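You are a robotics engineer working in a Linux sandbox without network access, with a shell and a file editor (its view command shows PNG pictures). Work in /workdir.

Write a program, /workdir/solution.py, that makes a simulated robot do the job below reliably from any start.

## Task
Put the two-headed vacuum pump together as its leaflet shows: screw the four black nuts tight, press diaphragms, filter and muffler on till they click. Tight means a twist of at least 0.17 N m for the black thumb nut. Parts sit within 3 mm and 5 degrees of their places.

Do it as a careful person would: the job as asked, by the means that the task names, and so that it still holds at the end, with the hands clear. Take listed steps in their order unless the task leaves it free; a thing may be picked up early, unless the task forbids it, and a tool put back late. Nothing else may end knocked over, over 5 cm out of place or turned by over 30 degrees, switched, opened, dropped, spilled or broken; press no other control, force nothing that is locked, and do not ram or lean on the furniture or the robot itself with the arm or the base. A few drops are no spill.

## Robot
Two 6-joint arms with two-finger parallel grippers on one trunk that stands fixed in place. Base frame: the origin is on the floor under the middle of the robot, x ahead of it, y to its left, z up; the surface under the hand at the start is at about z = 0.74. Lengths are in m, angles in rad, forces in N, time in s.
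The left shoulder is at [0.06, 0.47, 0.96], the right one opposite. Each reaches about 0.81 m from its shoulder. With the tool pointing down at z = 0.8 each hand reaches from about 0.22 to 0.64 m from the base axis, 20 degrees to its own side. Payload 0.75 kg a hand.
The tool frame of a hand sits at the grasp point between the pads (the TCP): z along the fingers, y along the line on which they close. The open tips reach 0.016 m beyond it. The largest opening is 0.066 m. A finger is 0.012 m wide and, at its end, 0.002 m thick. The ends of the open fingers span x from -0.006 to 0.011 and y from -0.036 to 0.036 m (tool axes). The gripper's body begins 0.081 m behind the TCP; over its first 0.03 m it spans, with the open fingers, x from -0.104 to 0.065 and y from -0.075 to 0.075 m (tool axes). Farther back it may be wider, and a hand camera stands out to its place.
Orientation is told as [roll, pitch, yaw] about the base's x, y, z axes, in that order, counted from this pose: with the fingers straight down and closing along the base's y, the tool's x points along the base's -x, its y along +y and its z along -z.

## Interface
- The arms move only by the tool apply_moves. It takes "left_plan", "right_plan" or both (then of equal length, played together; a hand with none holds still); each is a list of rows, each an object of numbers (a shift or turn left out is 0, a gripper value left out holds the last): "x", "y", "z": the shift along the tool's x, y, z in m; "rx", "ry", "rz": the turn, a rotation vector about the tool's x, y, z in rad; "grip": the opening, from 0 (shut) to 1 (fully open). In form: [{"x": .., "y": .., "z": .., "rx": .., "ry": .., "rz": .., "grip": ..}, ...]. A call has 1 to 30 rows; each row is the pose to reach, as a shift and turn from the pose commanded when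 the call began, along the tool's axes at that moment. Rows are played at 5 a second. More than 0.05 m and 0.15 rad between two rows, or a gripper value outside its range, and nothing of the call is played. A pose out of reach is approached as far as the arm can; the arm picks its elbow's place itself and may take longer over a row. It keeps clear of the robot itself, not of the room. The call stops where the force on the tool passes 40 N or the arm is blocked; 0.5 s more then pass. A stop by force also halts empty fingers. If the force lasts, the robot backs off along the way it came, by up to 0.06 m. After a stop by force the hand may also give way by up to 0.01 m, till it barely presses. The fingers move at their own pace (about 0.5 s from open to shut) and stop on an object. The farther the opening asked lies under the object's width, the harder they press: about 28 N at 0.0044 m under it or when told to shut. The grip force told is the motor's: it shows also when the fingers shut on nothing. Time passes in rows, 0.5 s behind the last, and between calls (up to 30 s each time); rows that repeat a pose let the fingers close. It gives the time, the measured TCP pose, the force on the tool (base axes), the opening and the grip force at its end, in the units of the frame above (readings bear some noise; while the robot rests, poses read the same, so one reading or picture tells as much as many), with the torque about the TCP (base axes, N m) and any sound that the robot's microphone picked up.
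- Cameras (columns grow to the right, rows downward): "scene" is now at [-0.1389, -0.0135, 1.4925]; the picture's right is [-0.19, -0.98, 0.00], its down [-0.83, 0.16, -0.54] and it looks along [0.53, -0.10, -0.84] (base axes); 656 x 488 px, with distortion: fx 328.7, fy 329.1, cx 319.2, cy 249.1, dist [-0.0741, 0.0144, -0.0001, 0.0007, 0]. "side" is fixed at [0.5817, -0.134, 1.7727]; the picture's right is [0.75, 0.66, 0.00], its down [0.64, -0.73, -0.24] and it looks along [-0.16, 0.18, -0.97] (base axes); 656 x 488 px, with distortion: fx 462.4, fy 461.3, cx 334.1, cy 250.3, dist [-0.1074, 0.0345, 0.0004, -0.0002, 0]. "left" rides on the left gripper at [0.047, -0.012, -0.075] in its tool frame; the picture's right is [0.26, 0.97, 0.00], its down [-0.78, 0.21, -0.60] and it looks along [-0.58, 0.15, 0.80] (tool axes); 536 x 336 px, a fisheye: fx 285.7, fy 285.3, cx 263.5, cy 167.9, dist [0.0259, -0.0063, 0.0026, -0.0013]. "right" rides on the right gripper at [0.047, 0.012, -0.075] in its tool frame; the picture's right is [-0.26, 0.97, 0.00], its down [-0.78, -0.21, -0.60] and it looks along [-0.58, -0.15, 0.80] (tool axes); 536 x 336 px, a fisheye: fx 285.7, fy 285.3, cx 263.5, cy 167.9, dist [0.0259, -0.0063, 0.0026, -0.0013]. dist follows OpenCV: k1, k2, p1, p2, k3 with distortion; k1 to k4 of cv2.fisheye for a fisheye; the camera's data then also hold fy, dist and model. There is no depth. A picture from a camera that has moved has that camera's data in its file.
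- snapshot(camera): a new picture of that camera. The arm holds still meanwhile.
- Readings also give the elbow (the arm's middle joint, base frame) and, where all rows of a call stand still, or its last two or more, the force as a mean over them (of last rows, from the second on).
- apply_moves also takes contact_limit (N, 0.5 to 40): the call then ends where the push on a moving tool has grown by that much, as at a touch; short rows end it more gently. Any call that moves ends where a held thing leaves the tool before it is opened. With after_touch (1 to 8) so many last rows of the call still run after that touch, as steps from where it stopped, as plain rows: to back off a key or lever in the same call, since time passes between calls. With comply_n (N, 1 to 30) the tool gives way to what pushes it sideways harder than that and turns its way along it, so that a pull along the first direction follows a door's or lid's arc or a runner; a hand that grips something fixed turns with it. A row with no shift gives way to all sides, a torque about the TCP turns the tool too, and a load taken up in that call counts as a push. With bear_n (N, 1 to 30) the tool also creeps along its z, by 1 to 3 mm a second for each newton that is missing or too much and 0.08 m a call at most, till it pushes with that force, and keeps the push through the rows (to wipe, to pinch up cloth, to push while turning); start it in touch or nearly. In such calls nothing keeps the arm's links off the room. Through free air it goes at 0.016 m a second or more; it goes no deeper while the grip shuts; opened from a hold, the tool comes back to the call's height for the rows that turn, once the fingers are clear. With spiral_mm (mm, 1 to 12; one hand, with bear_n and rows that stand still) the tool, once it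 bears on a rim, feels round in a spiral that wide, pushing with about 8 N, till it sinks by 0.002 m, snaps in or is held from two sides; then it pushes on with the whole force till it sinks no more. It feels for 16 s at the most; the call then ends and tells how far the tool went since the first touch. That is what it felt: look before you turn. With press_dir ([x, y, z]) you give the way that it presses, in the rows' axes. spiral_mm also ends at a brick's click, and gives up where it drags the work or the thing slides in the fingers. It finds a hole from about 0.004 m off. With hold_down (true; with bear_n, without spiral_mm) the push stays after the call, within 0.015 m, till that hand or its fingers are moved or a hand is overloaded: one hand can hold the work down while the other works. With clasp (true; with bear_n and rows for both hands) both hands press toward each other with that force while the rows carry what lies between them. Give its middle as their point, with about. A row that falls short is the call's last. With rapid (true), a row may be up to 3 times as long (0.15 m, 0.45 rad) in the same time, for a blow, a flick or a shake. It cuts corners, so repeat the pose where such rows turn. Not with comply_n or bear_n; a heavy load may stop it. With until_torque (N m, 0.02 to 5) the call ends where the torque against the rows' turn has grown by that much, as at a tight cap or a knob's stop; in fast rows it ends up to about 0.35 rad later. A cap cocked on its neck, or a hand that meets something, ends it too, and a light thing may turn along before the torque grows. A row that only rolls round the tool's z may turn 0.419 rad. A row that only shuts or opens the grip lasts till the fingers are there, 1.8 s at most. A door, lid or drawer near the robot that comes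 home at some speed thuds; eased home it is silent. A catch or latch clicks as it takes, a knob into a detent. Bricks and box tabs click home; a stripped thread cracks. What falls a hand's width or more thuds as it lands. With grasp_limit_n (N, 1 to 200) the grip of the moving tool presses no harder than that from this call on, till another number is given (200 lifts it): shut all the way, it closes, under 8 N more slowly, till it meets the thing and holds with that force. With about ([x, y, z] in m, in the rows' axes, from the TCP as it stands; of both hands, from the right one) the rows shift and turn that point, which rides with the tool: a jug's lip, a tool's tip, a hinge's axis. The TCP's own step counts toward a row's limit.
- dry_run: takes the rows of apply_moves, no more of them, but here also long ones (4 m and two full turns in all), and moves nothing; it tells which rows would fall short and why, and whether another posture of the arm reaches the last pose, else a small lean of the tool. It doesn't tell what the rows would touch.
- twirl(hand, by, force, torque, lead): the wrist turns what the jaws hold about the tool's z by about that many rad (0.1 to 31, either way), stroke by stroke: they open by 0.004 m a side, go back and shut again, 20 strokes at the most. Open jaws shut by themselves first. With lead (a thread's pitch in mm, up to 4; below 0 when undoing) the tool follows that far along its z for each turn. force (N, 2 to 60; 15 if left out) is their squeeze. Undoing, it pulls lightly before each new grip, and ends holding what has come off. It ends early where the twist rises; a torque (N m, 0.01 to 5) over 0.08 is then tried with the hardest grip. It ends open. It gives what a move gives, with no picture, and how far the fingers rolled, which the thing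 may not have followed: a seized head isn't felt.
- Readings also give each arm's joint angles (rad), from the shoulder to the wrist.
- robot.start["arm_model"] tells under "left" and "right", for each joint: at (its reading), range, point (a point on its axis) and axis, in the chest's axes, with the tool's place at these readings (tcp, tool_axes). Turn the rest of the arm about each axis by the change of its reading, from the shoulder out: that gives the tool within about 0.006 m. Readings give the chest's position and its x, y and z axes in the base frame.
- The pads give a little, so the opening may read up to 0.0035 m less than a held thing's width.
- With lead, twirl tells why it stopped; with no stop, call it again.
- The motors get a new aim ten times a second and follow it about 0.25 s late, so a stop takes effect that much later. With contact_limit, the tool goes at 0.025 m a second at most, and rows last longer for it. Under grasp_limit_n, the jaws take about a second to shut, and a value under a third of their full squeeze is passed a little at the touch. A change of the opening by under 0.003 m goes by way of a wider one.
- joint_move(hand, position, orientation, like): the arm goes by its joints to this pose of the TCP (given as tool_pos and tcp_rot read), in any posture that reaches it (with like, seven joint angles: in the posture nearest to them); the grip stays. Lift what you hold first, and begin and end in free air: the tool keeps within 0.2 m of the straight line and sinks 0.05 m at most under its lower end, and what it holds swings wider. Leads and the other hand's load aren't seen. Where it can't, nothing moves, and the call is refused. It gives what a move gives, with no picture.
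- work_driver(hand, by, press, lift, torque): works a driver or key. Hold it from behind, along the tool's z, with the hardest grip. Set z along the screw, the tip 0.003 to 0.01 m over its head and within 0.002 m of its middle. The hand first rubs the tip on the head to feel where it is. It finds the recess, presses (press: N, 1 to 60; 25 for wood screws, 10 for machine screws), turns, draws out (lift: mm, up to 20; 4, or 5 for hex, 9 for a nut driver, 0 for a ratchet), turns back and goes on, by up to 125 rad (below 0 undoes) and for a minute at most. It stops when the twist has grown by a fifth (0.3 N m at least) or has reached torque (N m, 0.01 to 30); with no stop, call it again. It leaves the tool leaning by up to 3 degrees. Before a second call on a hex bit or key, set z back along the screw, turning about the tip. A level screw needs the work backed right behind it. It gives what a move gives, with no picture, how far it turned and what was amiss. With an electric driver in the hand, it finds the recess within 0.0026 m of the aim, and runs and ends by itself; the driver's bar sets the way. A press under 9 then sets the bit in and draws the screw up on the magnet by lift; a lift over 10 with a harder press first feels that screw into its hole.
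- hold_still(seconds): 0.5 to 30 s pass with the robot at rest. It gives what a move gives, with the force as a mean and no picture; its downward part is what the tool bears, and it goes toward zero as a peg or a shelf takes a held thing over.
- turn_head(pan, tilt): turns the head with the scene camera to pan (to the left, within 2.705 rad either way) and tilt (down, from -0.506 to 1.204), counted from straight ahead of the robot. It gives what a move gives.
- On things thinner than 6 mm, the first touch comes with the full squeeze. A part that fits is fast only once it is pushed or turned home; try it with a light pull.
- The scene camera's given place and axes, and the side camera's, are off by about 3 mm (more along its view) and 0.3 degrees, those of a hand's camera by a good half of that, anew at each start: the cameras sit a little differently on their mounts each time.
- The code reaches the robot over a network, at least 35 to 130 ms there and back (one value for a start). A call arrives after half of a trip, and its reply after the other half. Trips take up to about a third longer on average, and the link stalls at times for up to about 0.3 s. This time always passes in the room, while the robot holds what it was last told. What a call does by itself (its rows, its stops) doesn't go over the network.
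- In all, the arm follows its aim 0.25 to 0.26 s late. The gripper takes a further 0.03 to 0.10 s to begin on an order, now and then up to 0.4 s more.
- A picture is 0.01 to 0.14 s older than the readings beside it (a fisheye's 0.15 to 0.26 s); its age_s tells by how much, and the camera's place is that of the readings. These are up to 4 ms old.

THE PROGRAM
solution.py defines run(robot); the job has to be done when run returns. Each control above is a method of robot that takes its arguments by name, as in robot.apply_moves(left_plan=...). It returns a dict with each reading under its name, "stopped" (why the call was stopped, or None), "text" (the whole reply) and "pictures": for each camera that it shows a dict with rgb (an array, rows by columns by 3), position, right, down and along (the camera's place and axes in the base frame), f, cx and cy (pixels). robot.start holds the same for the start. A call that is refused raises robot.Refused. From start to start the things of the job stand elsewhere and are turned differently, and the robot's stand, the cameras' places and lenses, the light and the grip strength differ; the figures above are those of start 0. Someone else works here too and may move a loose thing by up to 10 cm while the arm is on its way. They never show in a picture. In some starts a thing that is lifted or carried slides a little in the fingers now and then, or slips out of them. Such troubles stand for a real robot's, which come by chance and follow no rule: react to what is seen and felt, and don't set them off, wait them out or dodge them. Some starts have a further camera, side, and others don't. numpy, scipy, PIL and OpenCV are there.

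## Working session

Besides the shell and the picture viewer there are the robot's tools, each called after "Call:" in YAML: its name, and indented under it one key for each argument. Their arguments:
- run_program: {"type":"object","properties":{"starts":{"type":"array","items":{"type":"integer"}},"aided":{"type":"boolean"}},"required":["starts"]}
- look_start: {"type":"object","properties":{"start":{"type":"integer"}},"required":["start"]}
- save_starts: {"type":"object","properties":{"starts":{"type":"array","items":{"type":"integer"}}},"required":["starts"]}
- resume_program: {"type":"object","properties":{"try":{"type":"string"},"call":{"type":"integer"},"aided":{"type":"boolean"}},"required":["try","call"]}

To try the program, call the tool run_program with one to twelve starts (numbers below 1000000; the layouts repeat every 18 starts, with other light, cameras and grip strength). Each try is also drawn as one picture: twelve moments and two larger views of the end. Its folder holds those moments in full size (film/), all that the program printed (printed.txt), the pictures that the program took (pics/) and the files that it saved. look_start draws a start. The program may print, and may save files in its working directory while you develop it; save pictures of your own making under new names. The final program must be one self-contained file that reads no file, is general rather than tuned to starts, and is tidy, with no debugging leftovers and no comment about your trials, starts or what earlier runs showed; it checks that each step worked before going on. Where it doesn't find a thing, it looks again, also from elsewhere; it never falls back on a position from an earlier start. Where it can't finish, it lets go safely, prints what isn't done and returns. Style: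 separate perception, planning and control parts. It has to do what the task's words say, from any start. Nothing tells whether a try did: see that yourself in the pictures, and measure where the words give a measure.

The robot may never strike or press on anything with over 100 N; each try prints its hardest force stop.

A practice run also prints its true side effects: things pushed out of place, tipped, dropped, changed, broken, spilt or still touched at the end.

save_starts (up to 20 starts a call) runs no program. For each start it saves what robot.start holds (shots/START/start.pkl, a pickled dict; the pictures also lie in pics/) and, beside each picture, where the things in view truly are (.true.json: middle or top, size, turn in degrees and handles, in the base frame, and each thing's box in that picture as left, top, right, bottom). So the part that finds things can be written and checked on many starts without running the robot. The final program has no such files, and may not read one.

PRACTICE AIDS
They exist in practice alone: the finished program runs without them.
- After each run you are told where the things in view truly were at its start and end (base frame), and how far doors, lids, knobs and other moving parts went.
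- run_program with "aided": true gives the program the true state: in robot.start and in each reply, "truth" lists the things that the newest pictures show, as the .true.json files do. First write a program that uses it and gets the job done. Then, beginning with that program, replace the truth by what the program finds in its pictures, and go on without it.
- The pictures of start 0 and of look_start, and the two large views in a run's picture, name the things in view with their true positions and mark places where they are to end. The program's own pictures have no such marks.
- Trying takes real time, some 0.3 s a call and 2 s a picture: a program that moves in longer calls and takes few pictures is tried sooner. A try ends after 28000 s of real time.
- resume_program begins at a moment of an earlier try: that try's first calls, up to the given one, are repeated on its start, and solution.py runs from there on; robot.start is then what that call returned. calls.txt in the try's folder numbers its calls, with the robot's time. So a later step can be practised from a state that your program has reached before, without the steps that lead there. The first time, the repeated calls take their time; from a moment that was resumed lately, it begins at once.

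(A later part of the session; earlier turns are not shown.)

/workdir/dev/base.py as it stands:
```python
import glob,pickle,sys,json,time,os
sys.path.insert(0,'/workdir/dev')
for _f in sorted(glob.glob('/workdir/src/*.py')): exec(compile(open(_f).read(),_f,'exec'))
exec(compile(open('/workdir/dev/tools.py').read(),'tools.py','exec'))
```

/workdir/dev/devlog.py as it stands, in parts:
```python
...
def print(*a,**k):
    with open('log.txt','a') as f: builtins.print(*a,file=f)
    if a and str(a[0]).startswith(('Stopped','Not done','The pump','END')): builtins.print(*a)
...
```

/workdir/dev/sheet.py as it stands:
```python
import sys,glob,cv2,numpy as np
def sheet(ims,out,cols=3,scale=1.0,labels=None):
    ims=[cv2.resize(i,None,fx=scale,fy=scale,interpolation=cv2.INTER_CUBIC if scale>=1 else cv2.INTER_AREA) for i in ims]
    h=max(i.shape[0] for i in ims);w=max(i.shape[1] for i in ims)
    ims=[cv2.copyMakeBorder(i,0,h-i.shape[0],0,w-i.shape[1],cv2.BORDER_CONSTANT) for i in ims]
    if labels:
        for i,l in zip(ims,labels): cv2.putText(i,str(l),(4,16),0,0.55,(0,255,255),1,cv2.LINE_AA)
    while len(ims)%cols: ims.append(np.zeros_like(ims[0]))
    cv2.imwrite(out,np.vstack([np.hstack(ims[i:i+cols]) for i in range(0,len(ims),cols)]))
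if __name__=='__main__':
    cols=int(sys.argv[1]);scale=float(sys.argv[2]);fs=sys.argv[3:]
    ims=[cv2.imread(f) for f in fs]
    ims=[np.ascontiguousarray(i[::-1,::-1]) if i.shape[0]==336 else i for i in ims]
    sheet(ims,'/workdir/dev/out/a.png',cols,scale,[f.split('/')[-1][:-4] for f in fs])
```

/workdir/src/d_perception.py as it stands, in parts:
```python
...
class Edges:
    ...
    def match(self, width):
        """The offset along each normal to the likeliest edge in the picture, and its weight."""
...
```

```bash
cd /workdir; sed -n '/screw far left nut/,$p' runs/039_start104/log.txt | head -64 | cut -c1-210
```

```text
== CHECKPOINT 368 t567.8 cpu119 wall909 screw far left nut
 look v0370 t571.8 l B0.89 jump [-0.2 -0.1 -0.3  0.1 -0.1  0.1] nut56:1.0 | grip  at [ 40.3  70.3  93.8   0.2   0.  132.1] TRUE [40. 70. 94.] yaw 32 tilt 0 h15
    PLACE nut 56 0.96 0.88 0.85 0.37
 look v0372 t573.5 l B0.79 jump [ 0.1  0.1 -0.2  0.  -0.1 -0. ] nut64:0.8 | grip  at [ 40.3  70.3  94.    0.2   0.  132.1] TRUE [40. 70. 94.] yaw 32 tilt 0 h15
    PLACE nut 64 0.81 0.91 0.89 0.17
 look v0374 t575.0 l B0.75 jump [-0.1 -0.   0.   0.  -0.   0. ] nut71:0.8 | grip  at [ 40.3  70.3  94.    0.2   0.  132.1] TRUE [40. 70. 94.] yaw 32 tilt 0 h15
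    PLACE nut 71 0.77 0.92 0.89 0.22
  TURNER l width 80 tilt40
  stroke c377 g22 w22.9 sq7.0 twist 0.22 miss [ 0.7 -0.1  3.3] over -2094.0 z94.0
 look v0378 t580.2 l B0.83 jump [ 0.1  0.2  0.9 -0.  -0.4 -0.1] nut36:1.0 | grip  at [ 40.3  70.3  93.7   0.2   0.  132.1] TRUE [40. 70. 94.] yaw -34 tilt 0 h15
  stroke c379 g22 w22.9 sq7.5 twist 0.21 miss [ 0.7  2.3 -0.3] over -2034.0 z93.7
  stroke c380 g22 w23.4 sq9.3 twist 0.15 miss [ 2.3 -0.   4.6] over -1953.0 z93.7
  stroke c381 g22 w22.5 sq6.1 twist 0.11 miss [-0.6  2.3 -5. ] over -1885.0 z93.7
  stroke c382 g22 w23.5 sq9.2 twist 0.14 miss [ 1.4 -0.2  1.6] over -1811.0 z93.7
  stroke c383 g22 w22.6 sq6.7 twist 0.21 miss [-0.8  1.7 -2. ] over -1736.0 z93.7
 look v0384 t599.5 l B0.77 jump [-0.2  0.  -0.7  0.1 -0.2 -0.3] driv60:0.7 plat29:0.7 nut39:0.8 | grip  at [ 40.3  70.3  93.4   0.2   0.  132.1] TRUE [40. 70. 93.] yaw -32 tilt 0 h15
  stroke c385 g22 w22.7 sq7.2 twist 0.13 miss [ 1.8 -1.6  2.2] over -1677.0 z93.4
  stroke c386 g22 w22.7 sq7.8 twist 0.16 miss [0.4 0.9 2.2] over -1615.0 z93.4
  stroke c387 g22 w23.2 sq7.3 twist 0.24 miss [1.7 1.3 2.2] over -1556.0 z93.4
  stroke c388 g22 w22.7 sq7.1 twist 0.16 miss [0.3 1.9 1.5] over -1495.0 z93.4
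  stroke c389 g22 w23.3 sq7.9 twist 0.18 miss [2.8 1.3 6.7] over -1433.0 z93.4
  SEEK 0.22 -> 0.20 [0. 0. 0. 0. 0. 0.]
 look v0390 t618.1 l B0.20 jump [-0.1 -0.3 -0.   0.  -0.1 -0. ] driv64:0.2 plat36:0.0 filt46:0.5 nut50:0.2 head266:0.1 | grip  at [ 40.3  70.3  93.4   0.2   0.  132.1] TRUE [40. 70. 92.] yaw 24 tilt 0 h15 | NEW
  stroke c391 g22 w22.9 sq8.7 twist 0.16 miss [-0.6  2.4 -2.6] over -1372.0 z93.4
  stroke c392 g22 w22.9 sq7.2 twist -0.10 miss [-0.3  0.9 -1.4] over -1317.0 z93.4
  stroke c393 g22 w23.1 sq7.8 twist 0.17 miss [ 0.   0.9 -0.5] over -1252.0 z93.4
  stroke c394 g22 w23.5 sq9.5 twist 0.20 miss [-0.1  1.4 -0.7] over -1180.0 z93.4
  stroke c395 g22 w23.2 sq7.6 twist 0.20 miss [ 2.5 -0.2  4.4] over -1108.0 z93.4
  SEEK 0.25 -> 0.22 [0. 0. 0. 0. 0. 0.]
 look v0396 t638.5 l B0.22 jump [ 1.   0.6 -0.2  0.9  0.3 -0.2] driv54:0.2 plat35:0.4 filt54:0.6 nut42:0.3 head265:0.1 | grip  at [ 40.3  70.3  93.4   0.2   0.  132.1] TRUE [40. 70. 91.] yaw 60 tilt 0 h15
  stroke c397 g22 w22.8 sq7.7 twist 0.20 miss [-0.7 -0.9 -0.3] over -1046.0 z93.4
  stroke c398 g22 w22.8 sq7.1 twist 0.15 miss [ 1.8 -0.   4.8] over -985.0 z93.4
  stroke c399 g22 w22.7 sq7.5 twist 0.19 miss [-0.4  0.1 -2.3] over -927.0 z93.4
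  stroke c400 g22 w22.9 sq7.2 twist 0.17 miss [-0.6  0.7  1.1] over -864.0 z93.4
  stroke c401 g22 w23.1 sq7.8 twist 0.23 miss [-0.7 -0.1 -1.9] over -803.0 z93.4
 look v0402 t658.5 l B0.70 jump [-0.1 -0.4  0.1 -0.5 -0.1 -0.1] driv64:0.6 plat30:0.5 nut37:0.1 nut27:0.5 | grip  at [ 40.3  70.3  93.4   0.2   0.  132.1] TRUE [40. 70. 90.] yaw 115 tilt 0 h15 | NEW black thumb
  stroke c403 g22 w23.3 sq9.4 twist 0.13 miss [0.7 0.4 3.8] over -729.0 z93.4
  stroke c404 g22 w23.2 sq6.7 twist 0.19 miss [ 0.7 -0.2  4.3] over -657.0 z93.4
  stroke c405 g22 w23.1 sq7.0 twist 0.22 miss [-0.4 -0.5  0.1] over -596.0 z93.4
  stroke c406 g22 w23.0 sq6.6 twist 0.21 miss [-0.7 -0.  -1.5] over -535.0 z93.4
  stroke c407 g22 w23.4 sq5.3 twist 0.15 miss [-0.7  2.2  2.4] over -481.0 z93.4
 look v0408 t678.0 l B0.68 jump [ 0.1  0.1  0.8 -0.1 -0.2 -0.1] driv59:0.5 plat26:0.5 nut36:0.1 nut29:0.6 | grip  at [ 40.3  70.3  93.4   0.2   0.  132.1] TRUE [40. 70. 89.] yaw 153 tilt 0 h15
  stroke c409 g22 w22.8 sq8.1 twist 0.13 miss [-0.  -0.7  0.1] over -416.0 z93.4
  stroke c410 g22 w22.7 sq7.0 twist 0.24 miss [-0.3 -1.9 -0.4] over -357.0 z93.4
  stroke c411 g22 w22.8 sq7.2 twist 0.17 miss [ 0.3 -2.2  3.2] over -296.0 z93.4
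  stroke c412 g22 w22.8 sq3.8 twist 0.05 miss [-0.5 -1.1 -0.5] over -237.0 z93.4
  stroke c413 g22 w23.3 sq5.6 twist 0.16 miss [ 1.6 -1.5  7.4] over -181.0 z93.4
 look v0414 t697.3 l B0.71 jump [ 1.7  0.3  4.1 -0.5 -0.4  0.3] nut35:0.1 | grip  at [ 40.3  70.3  93.4   0.2   0.  132.1] TRUE [40. 70. 88.] yaw -147 tilt 0 h15 | NEW black thumb nut [367.81 -83.2 ] | GONE bla
  stroke c415 g22 w23.0 sq6.3 twist 0.21 miss [-1.2 -1.3  0.7] over -117.0 z93.4
  stroke c416 g22 w22.9 sq7.8 twist 0.16 miss [-0.4 -2.1  2.5] over -53.0 z93.4
  stroke c417 g22 w23.3 sq9.2 twist 0.22 miss [-1.1 -0.9  0.8] over -4.0 z93.4
  stroke c418 g22 w23.2 sq5.0 twist 0.04 miss [-2.6  0.8 -1.8] over 10.0 z93.4
  stroke c419 g22 w23.4 sq8.7 twist 0.14 miss [-0.2 -2.   4.4] over 13.0 z93.4
 look v0420 t716.6 l B0.71 jump [-0.1 -0.4 -0.2  0.1 -0.2 -0.1] driv56:0.6 plat34:0.6 nut36:0.1 | grip  at [ 40.3  70.3  93.4   0.2   0.  132.1] TRUE [40. 70. 88.] yaw 19 tilt 0 h15
  wring g34 sq0.1 [ 0.14  0.11 -0.02  0.07  0.11  0.14] over 13.0 -> 13.0 z93.4
 look v0427 t726.1 l B0.69 jump [-0.4  0.3 -0.4 -0.1 -0.3 -0.3] driv85:0.6 plat36:0.7 nut71:0.4 | grip  at [ 40.3  70.3  93.4   0.2   0.  132.1] TRUE [40. 70. 88.] yaw 19 tilt 0 h15
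  wring g0 sq32.6 [0.27 0.29 0.33 0.4  0.36 0.2 ] over 13.0 -> 33.0 z93.4
 look v0434 t735.9 l B0.71 jump [-0.3  0.1 -0.6  0.  -0.2 -0. ] driv95:0.6 plat48:0.6 nut34:0.2 | grip  at [ 40.3  70.3  93.4   0.2   0.  132.1] TRUE [40. 70. 88.] yaw -1 tilt 0 h15
   ! call 437 t=742.2 stopped in row 3 (left hand): the held thing left the tool; the commanded pose is now the measured one ['stopped in row 3 (left hand): the held thing left the tool; the commanded pose is n
far left nut: the hand was stopped in turning a nut; trying again.
 look v0440 t744.9 l B0.77 jump [-0.4  0.  -0.1 -0.1  0.2 -0.1] nut44:0.3 | grip  at [ 40.3  70.3  93.4   0.2   0.  132.1] TRUE [40. 70. 88.] yaw -1 tilt 0 h15
== CHECKPOINT 440 t744.9 cpu127 wall1360 screw far left nut
  ANCHOR c441 l adriftTrue miss [ -1.6   3.2 -11.8] st0.585
 look v0443 t750.3 l B0.48 jump [ 0.2 -0.2  0.4  0.  -0.  -0.1] nut59:0.2 | grip  at [ 40.3  70.3  93.4   0.2   0.  132.1] TRUE [40. 70. 88.] yaw -1 tilt 0 h15
```

```bash
cd /workdir; sed -n '/screw far right nut/,$p' runs/039_start111/log.txt | grep -v "  stroke" | head -40 | cut -c1-210;  sed -n '/screw far right nut/,$p' runs/039_start111/log.txt | grep "  stroke" | sed -n '1p;10p;20p'
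```

```text
== CHECKPOINT 505 t862.2 cpu81 wall1585 screw far right nut
 look v0508 t868.3 r B0.80 jump [0.4 0.  0.  0.2 0.  0.2] nut61:0.8 | grip  at [  40.3  -70.6   93.    -0.2    0.1 -168.1] TRUE [ 40. -70.  94.] yaw 35 tilt 0 h15
    PLACE nut 61 0.82 0.83 0.90 0.97
 look v0510 t869.9 r B0.75 jump [ 0.1  0.1 -0.5  0.1 -0.   0.1] nut67:0.7 | grip  at [  40.3  -70.6   93.1   -0.2    0.1 -168.1] TRUE [ 40. -70.  94.] yaw 35 tilt 0 h15
    PLACE nut 67 0.70 0.85 0.87 0.98
 look v0515 t874.1 r B0.63 jump [-0.   0.2 -0.3  0.1 -0.   0. ] driv64:0.6 head277:0.6 nut80:0.7 | grip  at [  40.3  -70.6   93.2   -0.2    0.1 -168.1] TRUE [ 40. -70.  94.] yaw 35 tilt 0 h15
    PLACE nut 80 0.66 0.84 0.89 0.98
  TURNER r width 100 tilt28
 look v0518 t878.6 r B0.82 jump [-0.3  0.1 -0.   0.2  0.1  0.4] nut41:0.7 | grip  at [  40.3  -70.6   93.7   -0.2    0.1 -168.1] TRUE [ 41. -70.  94.] yaw -54 tilt 0 h15
 look v0524 t900.0 r B0.79 jump [ 0.1 -0.1  0.2  0.1 -0.  -0. ] nut42:0.5 | grip  at [  40.3  -70.6   92.7   -0.2    0.1 -168.1] TRUE [ 41. -70.  93.] yaw -147 tilt 0 h15
 look v0530 t920.9 r B0.75 jump [ 0.   0.2 -0.2 -0.  -0.   0. ] nut41:0.4 | grip  at [  40.3  -70.6   92.7   -0.2    0.1 -168.1] TRUE [ 41. -70.  91.] yaw 125 tilt 0 h15
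 look v0536 t942.4 r B0.74 jump [ 0.1  0.2 -0.2  0.  -0.   0. ] nut40:0.1 | grip  at [  40.3  -70.6   92.7   -0.2    0.1 -168.1] TRUE [ 41. -69.  90.] yaw 33 tilt 0 h15
 look v0542 t963.3 r B0.72 jump [-0.  -0.   0.1 -0.   0.   0.1] nut37:0.1 | grip  at [  40.3  -70.6   92.7   -0.2    0.1 -168.1] TRUE [ 41. -69.  89.] yaw -54 tilt 0 h15
 look v0548 t984.5 r B0.72 jump [ 0.2  0.1 -0.1 -0.  -0.1 -0.1] nut40:0.1 | grip  at [  40.3  -70.6   92.7   -0.2    0.1 -168.1] TRUE [ 40. -70.  88.] yaw -19 tilt 0 h15
  wring g34 sq0.0 [ 0.06  0.01 -0.01  0.05  0.09  0.14] over 56.0 -> 56.0 z92.7
 look v0556 t997.7 r B0.59 jump [ 0.2  0.1 -0.   0.  -0.2 -0.3] head195:0.6 nut72:0.2 | grip  at [  40.3  -70.6   92.7   -0.2    0.1 -168.1] TRUE [ 40. -70.  88.] yaw -21 tilt 0 h15
  wring g0 sq32.1 [0.33 0.32 0.37 0.41 0.41 0.25] over 56.0 -> 75.0 z92.7
 look v0563 t1006.8 r B0.64 jump [ 0.3  0.1 -0.1 -0.2  0.1 -0.1] head169:0.7 nut28:0.3 nut39:0.1 | grip  at [  40.3  -70.6   92.7   -0.2    0.1 -168.1] TRUE [ 40. -70.  88.] yaw -40 tilt 0 h15
   ! call 567 t=1014.1 stopped in row 3 (right hand): the force on the tool passed its limit at 40 N (the readings are from after the stop); the commanded pose is now the measured one ['stopped in row 3 (right 
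far right nut: the hand was stopped in turning a nut; trying again.
 look v0570 t1016.6 r B0.75 jump [ 0.1  0.   0.  -0.  -0.2 -0.1] nut57:0.3 | grip  at [  40.3  -70.6   92.7   -0.2    0.1 -168.1] TRUE [ 40. -70.  88.] yaw -40 tilt 0 h15
== CHECKPOINT 570 t1016.6 cpu86 wall1860 screw far right nut
  ANCHOR c571 r adriftTrue miss [-2.8  1.6 -9.4] st0.580
 look v0574 t1023.4 r B0.65 jump [-0.2  0.3 -0.2  0.1 -0.   0.1] driv97:0.7 nut64:0.2 | grip  at [  40.3  -70.6   92.7   -0.2    0.1 -168.1] TRUE [ 40. -70.  88.] yaw -40 tilt 0 h15
    PLACE nut 64 0.22 0.82 0.79 0.97
 look v0576 t1025.2 r B0.62 jump [ 0.2 -0.1 -0.2  0.   0.1  0. ] driv60:0.6 head234:0.7 nut72:0.2 | grip  at [  40.3  -70.6   92.7   -0.2    0.1 -168.1] TRUE [ 40. -70.  88.] yaw -40 tilt 0 h15
    PLACE nut 72 0.18 0.84 0.78 0.96
 look v0579 t1027.7 r B0.55 jump [-0.   0.1  0.2  0.1  0.   0. ] driv62:0.5 head274:0.6 nut79:0.2 | grip  at [  40.3  -70.6   92.7   -0.2    0.1 -168.1] TRUE [ 40. -70.  88.] yaw -40 tilt 0 h15
    PLACE nut 79 0.24 0.84 0.76 0.90
  TURNER r width 104 tilt28
 look v0581 t1031.2 r B0.64 jump [ 0.1  0.2  0.3 -0.   0.2  0. ] plat40:0.7 head243:0.7 nut38:0.1 | grip  at [  40.3  -70.6   92.7   -0.2    0.1 -168.1] TRUE [ 40. -70.  88.] yaw -40 tilt 0 h15
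 look v0587 t1054.5 r B0.63 jump [ 0.2 -0.  -0.1  0.  -0.1 -0.2] plat44:0.5 head247:0.7 nut38:0.2 | grip  at [  40.3  -70.6   92.7   -0.2    0.1 -168.1] TRUE [ 40. -70.  88.] yaw -40 tilt 0 h15
   ! call 591 t=1073.6 stopped in row 18 (right hand): the held thing left the tool; the commanded pose is now the measured one ['stopped in row 18 (right hand): the held thing left the tool; the commanded pose
far right nut: the hand was stopped in turning a nut; trying again.
 look v0594 t1076.5 r B0.71 jump [ 0.3  0.1  0.3 -0.  -0.  -0.1] nut58:0.2 | grip  at [  40.3  -70.6   92.7   -0.2    0.1 -168.1] TRUE [ 40. -70.  88.] yaw -40 tilt 0 h15
== CHECKPOINT 594 t1076.5 cpu89 wall1949 screw far right nut
  ANCHOR c595 r adriftTrue miss [ -2.   -1.9 -17.6] st0.579
 look v0598 t1084.7 r B0.67 jump [ 0.1  0.1 -0.1  0.   0.   0.1] nut64:0.2 | grip  at [  40.3  -70.6   92.7   -0.2    0.1 -168.1] TRUE [ 40. -70.  88.] yaw -40 tilt 0 h15
    PLACE nut 64 0.22 0.83 0.78 0.97
 look v0600 t1086.4 r B0.58 jump [-0.1  0.  -0.1  0.1 -0.   0. ] driv71:0.6 head29:0.6 head254:0.6 nut71:0.2 | grip  at [  40.3  -70.6   92.7   -0.2    0.1 -168.1] TRUE [ 40. -70.  88.] yaw -40 tilt 0 h15
  stroke c517 g22 w23.2 sq4.5 twist 0.13 miss [-1.5 -0.1 -2.2] over -2071.0 z93.2
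  stroke c528 g22 w22.9 sq6.4 twist 0.19 miss [-0.1 -0.4 -2.4] over -1258.0 z92.7
  stroke c540 g22 w23.0 sq6.5 twist 0.16 miss [ 0.3 -1.  -2. ] over -359.0 z92.7
```

```bash
cd /workdir; python3 dev/sheet.py 2 1 runs/039_start104/v0384.jpg runs/039_start104/v0390.jpg runs/039_start111/v0524.jpg runs/039_start111/v0574.jpg; grep -n -B14 -A8 "heard: thud" runs/039_start102/log.txt | cut -c1-230
```

```text
335- look v0554 t977.4 r B0.88 jump [-0.1  0.4  0.2 -0.  -0.1 -0.2] nut61:1.0 | grip  at [ 40.4 -70.2  87.6   0.    0.2  24.2] TRUE [ 39. -70.  88.] yaw -97 tilt 0 h15
336-== CHECKPOINT 554 t977.4 cpu70 wall1853 near right nut: black thumb nut from [311. -66.] R cost 1 tilt 8 hold 0 to [507. -98. 828.]
337- look v0557 t982.9 r B0.78 jump [-0.5  0.3  0.4  0.   0.   0.1] 
338-    PLACE nut 60 1.00 1.00 0.98 1.00
339- look v0559 t984.5 r B0.71 jump [-0.1  0.1  0.3 -0.1  0.1  0. ] driv36:0.7 pipe28:0.6
340-    PLACE nut 74 0.92 1.00 0.99 0.67
341- look v0562 t986.8 r B0.72 jump [-0.1  0.  -0.1 -0.   0.1  0. ] driv29:0.7 pipe30:0.6
342-    PLACE nut 83 0.86 0.96 1.00 0.40
343- look v0567 t991.2 r B0.74 jump [ 0. -0.  0.  0. -0. -0.] nut49:0.8 | grip [ 4.9 -0.3 21.3] at [-235.6  -40.    13.4    0.2    0.1  177.7] TRUE [-235.  -41.   15.] yaw 26 tilt 1 h15
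344- look v0570 t995.7 r B0.81 jump [ 0.3 -0.1  0.1 -0.1  0.1 -0.1] nut45:0.7 | grip [ 4.9 -0.4 21.2] at [-40.1 -72.  118.7  -0.2   0.4 155.9] TRUE [-43. -73. 121.] yaw 5 tilt 1 h16
345- look v0572 t997.5 r B0.82 jump [ 0.1  0.1  0.3 -0.   0.  -0. ] nut49:0.8 | grip [ 5.  -0.5 21.1] at [-39.4 -70.8 104.6  -0.2   0.2 156. ] TRUE [-42. -72. 107.] yaw 5 tilt 1 h15
346-    settle c573 True [-40.2 -70.5 102.6] F [1. 1. 5.]
347-    press c575 3 [-39.7 -70.2  97.2] F [ 0.  1. 10.]
348-    press c576 1.5 [-39.9 -70.4  97.3] F [-18. -13.   2.]
349:   ! call 577 t=1004.4 None ['heard: thud']
350- look v0579 t1006.0 r B0.78 jump [-0.4 -0.4 -1.4 -0.1  0.1  0. ] nut68:0.0 | grip  at [-40.  -70.2  94.    0.    0.  156.1] TRUE [ 39. -70.  88.] yaw -97 tilt 0 h15
351-== CHECKPOINT 579 t1006.0 cpu72 wall1893 screw near right nut
352- look v0582 t1013.9 r B0.80 jump [ 0.6 -0.   1.  -0.1 -0.3 -0. ] driv102:0.7 nut60:0.0 | grip  at [-40.  -70.2  94.    0.    0.  156.1] TRUE [ 39. -70.  88.] yaw -97 tilt 0 h15
353-    PLACE nut 60 0.02 0.80 0.43 0.89
354- look v0584 t1015.8 r B0.79 jump [ 0.1  0.1  0.5  0.  -0.   0. ] nut78:0.0 | grip  at [-40.  -70.2  94.    0.    0.  156.1] TRUE [ 39. -70.  88.] yaw -97 tilt 0 h15
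355-    PLACE nut 78 0.03 0.84 0.44 0.58
356- look v0588 t1019.4 r B0.78 jump [-0.  -0.  -0.5 -0.1 -0.1 -0. ] nut79:0.0 | grip  at [-40.  -70.2  94.    0.    0.  156.1] TRUE [ 39. -70.  88.] yaw -97 tilt 0 h15
357-    PLACE nut 79 0.01 0.82 0.50 0.43
```

View /workdir/dev/out/a.png

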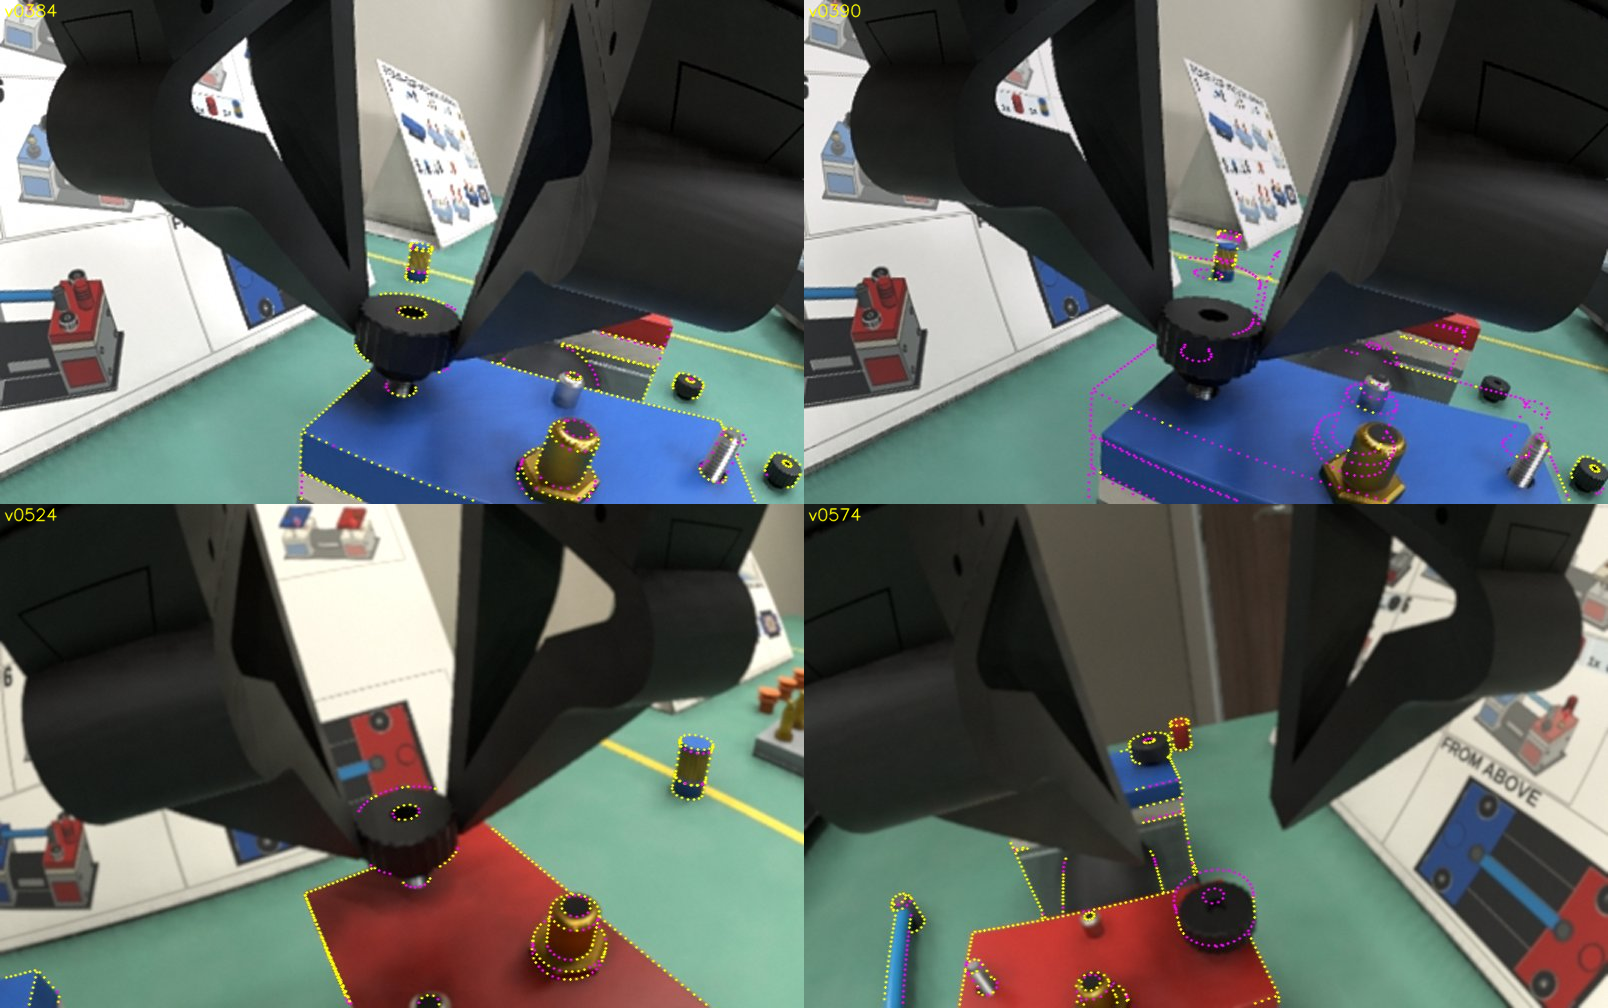

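```bash
cd /workdir; python3 dev/sheet.py 2 1 runs/039_start102/v0562.jpg runs/039_start102/v0567.jpg runs/039_start102/v0572.jpg runs/039_start102/v0579.jpg; cat dev/tools.py | head -50; cat dev/t2.py; cat dev/ck.py
```

```text
import glob,pickle,sys,json,time,os
sys.path.insert(0,'/workdir/dev')
from sheet import sheet
np.set_printoptions(precision=2,suppress=True,linewidth=190)
def overlay(view,items,scale=1):
    im=cv2.resize(view.rgb[:,:,::-1].astype(np.uint8),None,fx=scale,fy=scale,interpolation=cv2.INTER_CUBIC)
    E=Edges(view,items)
    o,w=E.match(2)
    for p,a,b in zip(E.pixels,o,w):
        c=(0,255,255) if b>0.2 and abs(a)<1 else (255,0,255)
        cv2.circle(im,tuple(np.round(((p+.5)*scale-.5)*16).astype(int)),int(8*min(scale,2)),c,-1,cv2.LINE_AA,4)
    return np.ascontiguousarray(im[::-1,::-1]) if view.lens.fisheye else im
KINDS={k.name:k for k in (DRIVE,PLATE,BLUE_HEAD,RED_HEAD,PIPE,DIAPHRAGM,NUT,FILTER,MUFFLER)}
def true_pose(t): return level([t['centre'][0],t['centre'][1],t['foot_top_z'][0]],np.radians(t['yaw']+90))
def mm6(v): return np.r_[v[:3]*1e3,np.degrees(v[3:])].round(1)
def start_of(n): return pickle.load(open(f'/workdir/shots/{n}/start.pkl','rb'))
def truth_of(n):
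    T={}
    for f in glob.glob(f'/workdir/shots/{n}/pics/*.true.json'):
        for t in json.load(open(f))['things']: T[t['name'],tuple(t['centre'])]=t
    return list(T.values())
exec(open('/workdir/dev/ck.py').read())
def pic(run,name):
    d=json.load(open(f'/workdir/runs/{run}/pics/{name}.json')); d['rgb']=cv2.imread(f'/workdir/runs/{run}/pics/{name}.png')[:,:,::-1].copy(); return d
def pic_of(run,call):
    snaps=[int(l.split()[0]) for l in open(f'/workdir/runs/{run}/calls.txt') if 'snapshot' in l]
    names=sorted([f[:-5] for f in os.listdir(f'/workdir/runs/{run}/pics') if f.endswith('.json') and not f.startswith('000') and 'true' not in f],key=lambda s:int(s.split('_')[0]))
    return pic(run,names[snaps.index(call)])
def replay(job,arm,run,call,opening,searches=NARROW):
    p=pic_of(run,call); cam=camera_pose(p); b=job.bench
    nominal=arm.reading0.inv@camera_pose(arm.first_picture) if hasattr(arm,'reading0') else None
    s=start_of(0); sd=arm.side; rd=Pose(s[sd+'_tool_pos'], Rotation.from_euler("xyz", s[sd+'_tcp_rot']).as_matrix() @ TOOL_DOWN); nominal=rd.inv@camera_pose(s['pictures'][sd])
    reading=cam@nominal.inv; q=arm.model.solve(reading,true=False); arm.model.fade(span(arm.reading,reading))
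    arm.tool.pose=reading.moved(arm.model.offset(q)[0]); arm.q=q; arm.reading=reading
    v=View(p,arm.camera,finger_mask(Lens(p),arm.mount,opening,p['rgb'].shape[:2],4)); t0=arm.tool.pose
    b.track(v,arm.tool,arm.slack(),searches); arm.learn()
    print(call,f'B{b.backing():.2f}',mm6(t0.step_to(arm.tool.pose))); return v
if __name__=='__main__':
    run='026_start43'; job=load(f'/workdir/runs/{run}/ck0371.pkl'); arm=job.arms[1]; it=job.bench.loose([FILTER])[0]
    for c in (374,376,378): replay(job,arm,run,c,.035)
    it.attach(arm.tool,HELD)
    for c,s in ((382,NARROW),(386,NARROW),(388,(4,2))): v=replay(job,arm,run,c,.022,s); print(mm6(Pose().step_to(job.bench.drive.place.inv@it.place)))
    cv2.imwrite('dev/out/a.png',overlay(v,job.bench.items,1.5))
# load a checkpoint offline:  job=load('runs/.../ck0207.pkl')
exec(open('/workdir/dev/base.py').read())
def load(path):
    class U(pickle.Unpickler):
        def persistent_load(s,i): return None if i[0]=='r' else globals()[i[1]] if i[0]=='g' else KINDS[i[1]].shape if i[0]=='h' else [x for x in SEATS if x.name==i[1]][0]
        def find_class(s,m,n):
            return globals()[n] if n in globals() and not m.startswith(('numpy','builtins')) else super().find_class(m,n)
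    return U(open(path,'rb')).load()[0]
```

View /workdir/dev/out/a.png

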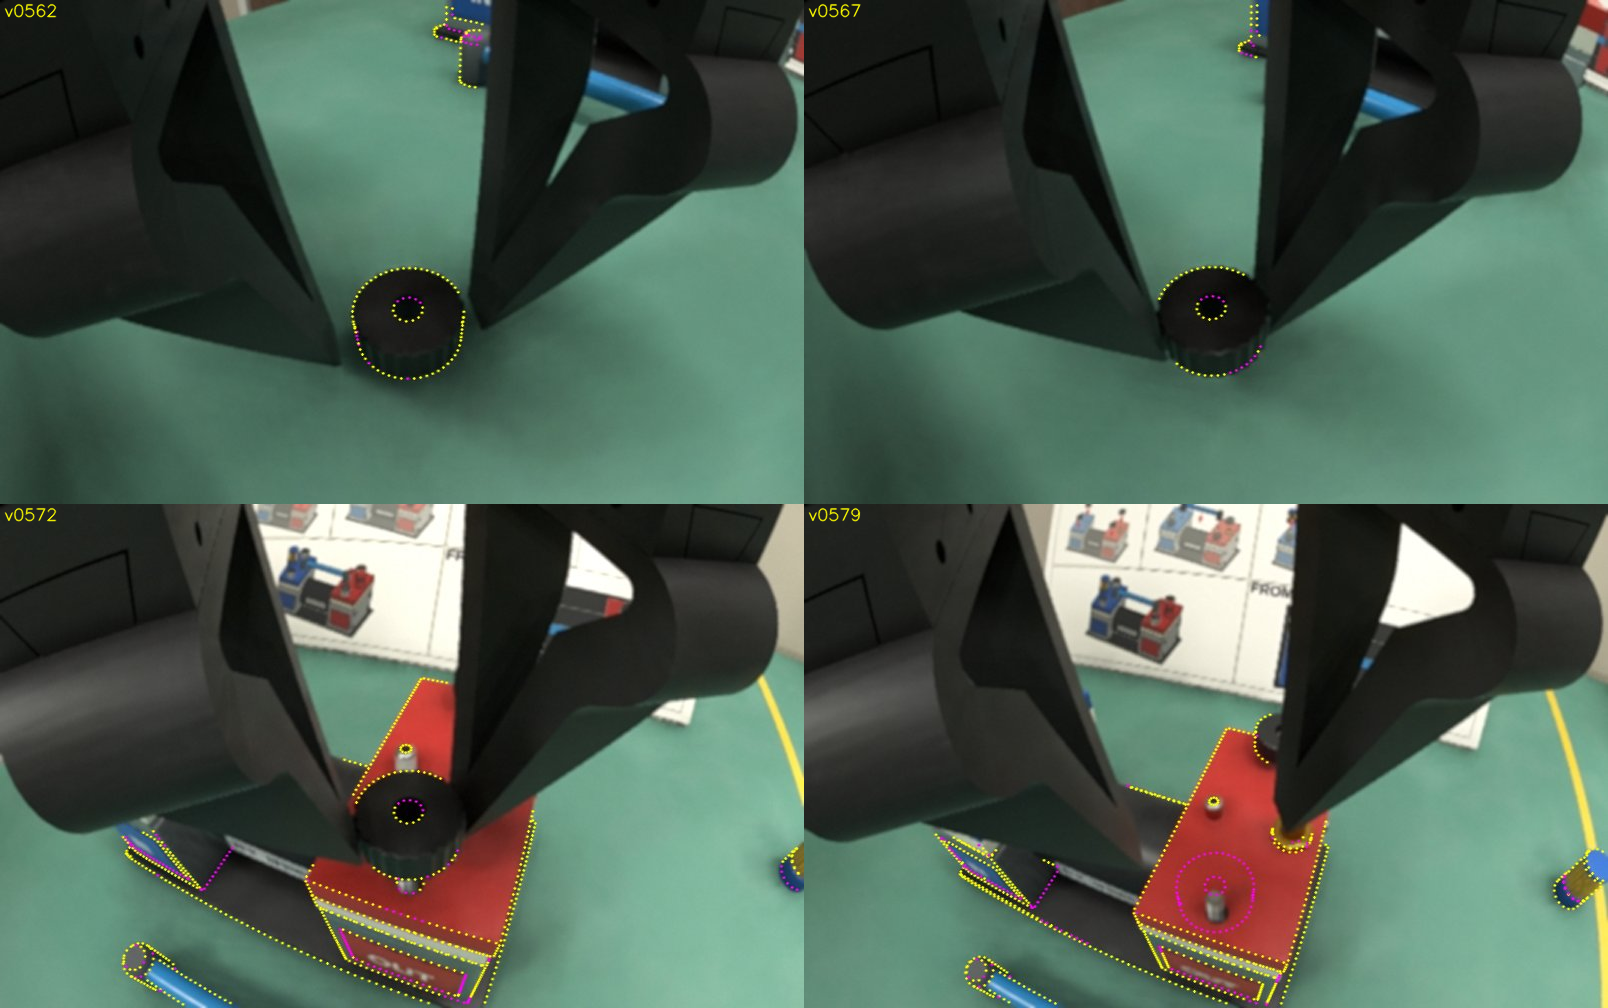

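```bash
cd /workdir; cat > dev/t14.py <<'E'
# errors of the held part's estimate at the last look before entry, and what followed
import re,glob,sys,numpy as np,collections
np.set_printoptions(precision=1,suppress=True,linewidth=200)
def vec(s): return np.array([float(x) for x in s.split()])
D=collections.defaultdict(list)
for f in sorted(glob.glob(sys.argv[1] if len(sys.argv)>1 else 'runs/0[34]*/log.txt')):
    L=open(f).read().split('\n'); kind=None
    for i,l in enumerate(L):
        m=re.match(r'== CHECKPOINT.*: (.*) from',l)
        if m: kind=m.group(1).split()[-1]; head=l
        m=re.search(r'grip \[([^]]*)\] at \[([^]]*)\] TRUE \[([^]]*)\]',l)
        if m and i+3<len(L):
            nxt=[x for x in L[i+1:i+9] if not x.startswith('   !')]
            k=0
            while k<len(nxt) and nxt[k].startswith('    '): k+=1
            ps=[(x.split()[0],vec(re.search(r'\[([^]]*)\] F',x).group(1))) for x in nxt[:k] if x.split()[0] in('press','feel_round')]
            if ps and re.search(r'press c\d+ 3 ',' '.join(nxt[:k])):
                D[kind].append((f[5:17],l.split()[1],vec(m.group(1)),vec(m.group(2))[:3]-vec(m.group(3)),[(a[0],b[2]) for a,b in ps],int(re.search(r'tilt (\d+)',head).group(1))))
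for k,v in D.items():
    E=np.array([x[3] for x in v]); print(k,len(v),'mean',E.mean(0),'sd',E.std(0),'max',np.abs(E).max(0),'felt',sum(any(a=='f' for a,_ in x[4]) for x in v))
    if k in sys.argv[2:]:
        for x in v: print('  ',*x[:4],x[5],' '.join(f'{a}{b}' for a,b in x[4]))
E
python3 dev/t14.py 'runs/0[34]*/log.txt'; python3 dev/t14.py 'runs/039*/log.txt' nut | grep "^   "
```

```text
diaphragm 60 mean [-0.3  0.   0.8] sd [0.4 1.1 0.4] max [1.5 3.4 2.2] felt 30
plate 54 mean [-0.4 -0.2  0.8] sd [0.7 0.7 0.5] max [2.2 1.2 1.8] felt 8
head 59 mean [-0.1  0.3  0.7] sd [0.7 0.6 0.6] max [1.9 1.7 2. ] felt 18
nut 121 mean [ 0.6 -1.  -0. ] sd [ 0.8 12.8  1.2] max [  2.6 140.7   8.8] felt 37
pipe 29 mean [-0.1 -0.9  1.2] sd [0.5 0.9 0.7] max [1.2 2.1 3. ] felt 18
filter 26 mean [-0.1  0.1  0.8] sd [0.7 0.7 0.5] max [1.6 1.5 2. ] felt 13
muffler 25 mean [-0.3 -1.1  1.2] sd [0.8 0.7 0.7] max [1.8 2.4 3.2] felt 16
   039_start100 v0286 [ 8.5  0.3 20.7] [ 0.3 -0.5  0.2] 32 p94.0 p94.0
   039_start100 v0391 [ 6.7  0.2 20.8] [ 0.4 -0.2  0.7] 16 p95.1 p93.7
   039_start100 v0483 [ 7.2 -0.5 21.5] [1.3 1.1 0. ] 20 p93.6 p93.2
   039_start100 v0600 [ 4.4 -0.2 20.2] [0.8 2.  0.7] 8 p94.6 p94.2
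   039_start101 v0351 [ 7.5  0.2 21. ] [ 0.5 -0.8  0.1] 28 p97.7 f99.5 f103.9 p104.7
   039_start101 v0361 [ 7.6  0.3 21. ] [ 1.5 -1.3  1. ] 28 p98.4 f99.2 f100.1 p100.2
   039_start101 v0373 [ 7.6  0.3 21. ] [ 1.1 -0.1  0. ] 28 p99.2 f100.6 f101.6 p101.5
   039_start101 v0385 [ 7.7  0.3 20.9] [ 1.  -0.8 -0.3] 28 p93.8 p93.8
   039_start101 v0494 [ 5.6  0.3 19.1] [0.4 0.8 0.2] 16 p93.8 p93.6
   039_start101 v0583 [ 6.7 -0.2 21.2] [0.3 0.7 0.5] 20 p93.5 p93.4
   039_start101 v0683 [ 5.8  0.  18.5] [0.6 0.5 0.8] 8 p94.0 p94.0
   039_start102 v0267 [ 7.7  0.  21.3] [ 0.6 -0.2  0.7] 28 p94.1 p94.1
   039_start102 v0381 [ 6.   0.2 21.5] [ 0.7  0.  -0.7] 12 p96.8 p100.9
   039_start102 v0471 [ 6.7 -0.3 21.1] [ 1.4  0.6 -0.6] 20 p95.7 p94.5
   039_start102 v0572 [ 5.  -0.5 21.1] [ 2.6  1.2 -2.4] 8 p97.2 p97.3
   039_start104 v0358 [ 8.5 -0.  20.7] [-0.6  0.6  0.9] 32 p99.1 f97.0 p97.1
   039_start105 v0258 [ 7.6  0.2 21.4] [ 0.8 -0.3 -0.7] 28 p94.4 p93.1
   039_start105 v0371 [ 4.6  0.1 19.5] [0.  0.7 1. ] 12 p94.0 p93.8
   039_start105 v0463 [ 6.3 -0.3 21.9] [ 0.6 -0.2  1. ] 20 p93.7 p93.6
   039_start105 v0579 [ 5.8 -0.3 21.5] [0.6 0.5 0.3] 8 p93.7 p93.6
   039_start106 v0270 [ 8.3  0.1 21.3] [-0.6  0.6  0.4] 32 p94.2 p94.2
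   039_start106 v0377 [ 5.5  0.1 21.2] [ 0.9 -0.2  0.3] 16 p94.1 p94.0
   039_start106 v0472 [ 7.7 -0.2 21.1] [-0.1 -0.1  0.4] 20 p95.7 p96.7
   039_start106 v0570 [ 4.2 -0.4 20.8] [ 0.4 -0.1 -0.8] 8 p93.7 p92.9
   039_start108 v0349 [ 7.5  0.2 21.3] [ 1.6 -0.1 -0.6] 28 p93.3 p93.2
   039_start108 v0448 [ 4.8  0.1 19.7] [-0.6  1.  -0.5] 12 p93.8 p93.8
   039_start108 v0538 [ 5.9 -0.4 21.3] [1.3 1.5 3.4] 20 p101.4 f102.4 f101.4 p102.6
   039_start108 v0550 [ 5.8 -0.4 21.5] [ 0.  -0.4 -0.6] 20 p94.3 p93.4
   039_start108 v0647 [ 4.3 -0.4 20.7] [ 0.2  0.1 -0.1] 8 p98.1 f93.0 p93.0
   039_start109 v0328 [ 7.6  0.2 21.6] [ 0.8 -0.9 -0.9] 24 p93.0 p93.0
   039_start109 v0443 [ 5.  -0.  19.4] [-0.6  0.  -0.1] 12 p94.0 p93.9
   039_start109 v0530 [ 5.9 -0.2 20.7] [ 1.8  0.  -0.4] 20 p98.7 f95.3 p95.0
   039_start109 v0633 [ 4.7 -0.2 20.3] [ 1.4  0.6 -1.3] 8 p99.2 f100.3 f103.1 p103.4
   039_start109 v0645 [ 4.6 -0.2 20.6] [ 1.5  0.5 -1.6] 8 p94.6 p94.2
   039_start110 v0259 [ 7.6  0.1 20.2] [0.1 0.1 0.7] 32 p94.6 p94.5
   039_start110 v0410 [ 5.3  0.3 21. ] [ 0.9  0.3 -0.3] 16 p93.5 p93.4
   039_start110 v0509 [ 6.7 -0.1 20.4] [1.  0.4 0. ] 20 p97.4 p102.1
   039_start110 v0610 [ 5.3 -0.2 21.7] [-0.3  0.2  0. ] 8 p93.1 p93.0
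   039_start111 v0268 [ 7.6  0.1 21.3] [0.3 0.6 0.1] 28 p104.0 f102.9 f100.9 p101.8
   039_start111 v0280 [ 7.7  0.1 21.6] [ 0.5 -0.2 -0.2] 28 p99.4 f100.4 f101.4 p100.9
   039_start111 v0292 [ 7.6  0.1 21.7] [0.1 0.4 0. ] 28 p94.8 p93.9
   039_start111 v0401 [ 6.9  0.2 21.9] [ 0.9  0.3 -0.8] 16 p97.5 f95.8 p96.0
   039_start111 v0498 [ 6.3 -0.3 22.3] [ 0.6 -0.2 -0.2] 20 p93.5 p93.5
```

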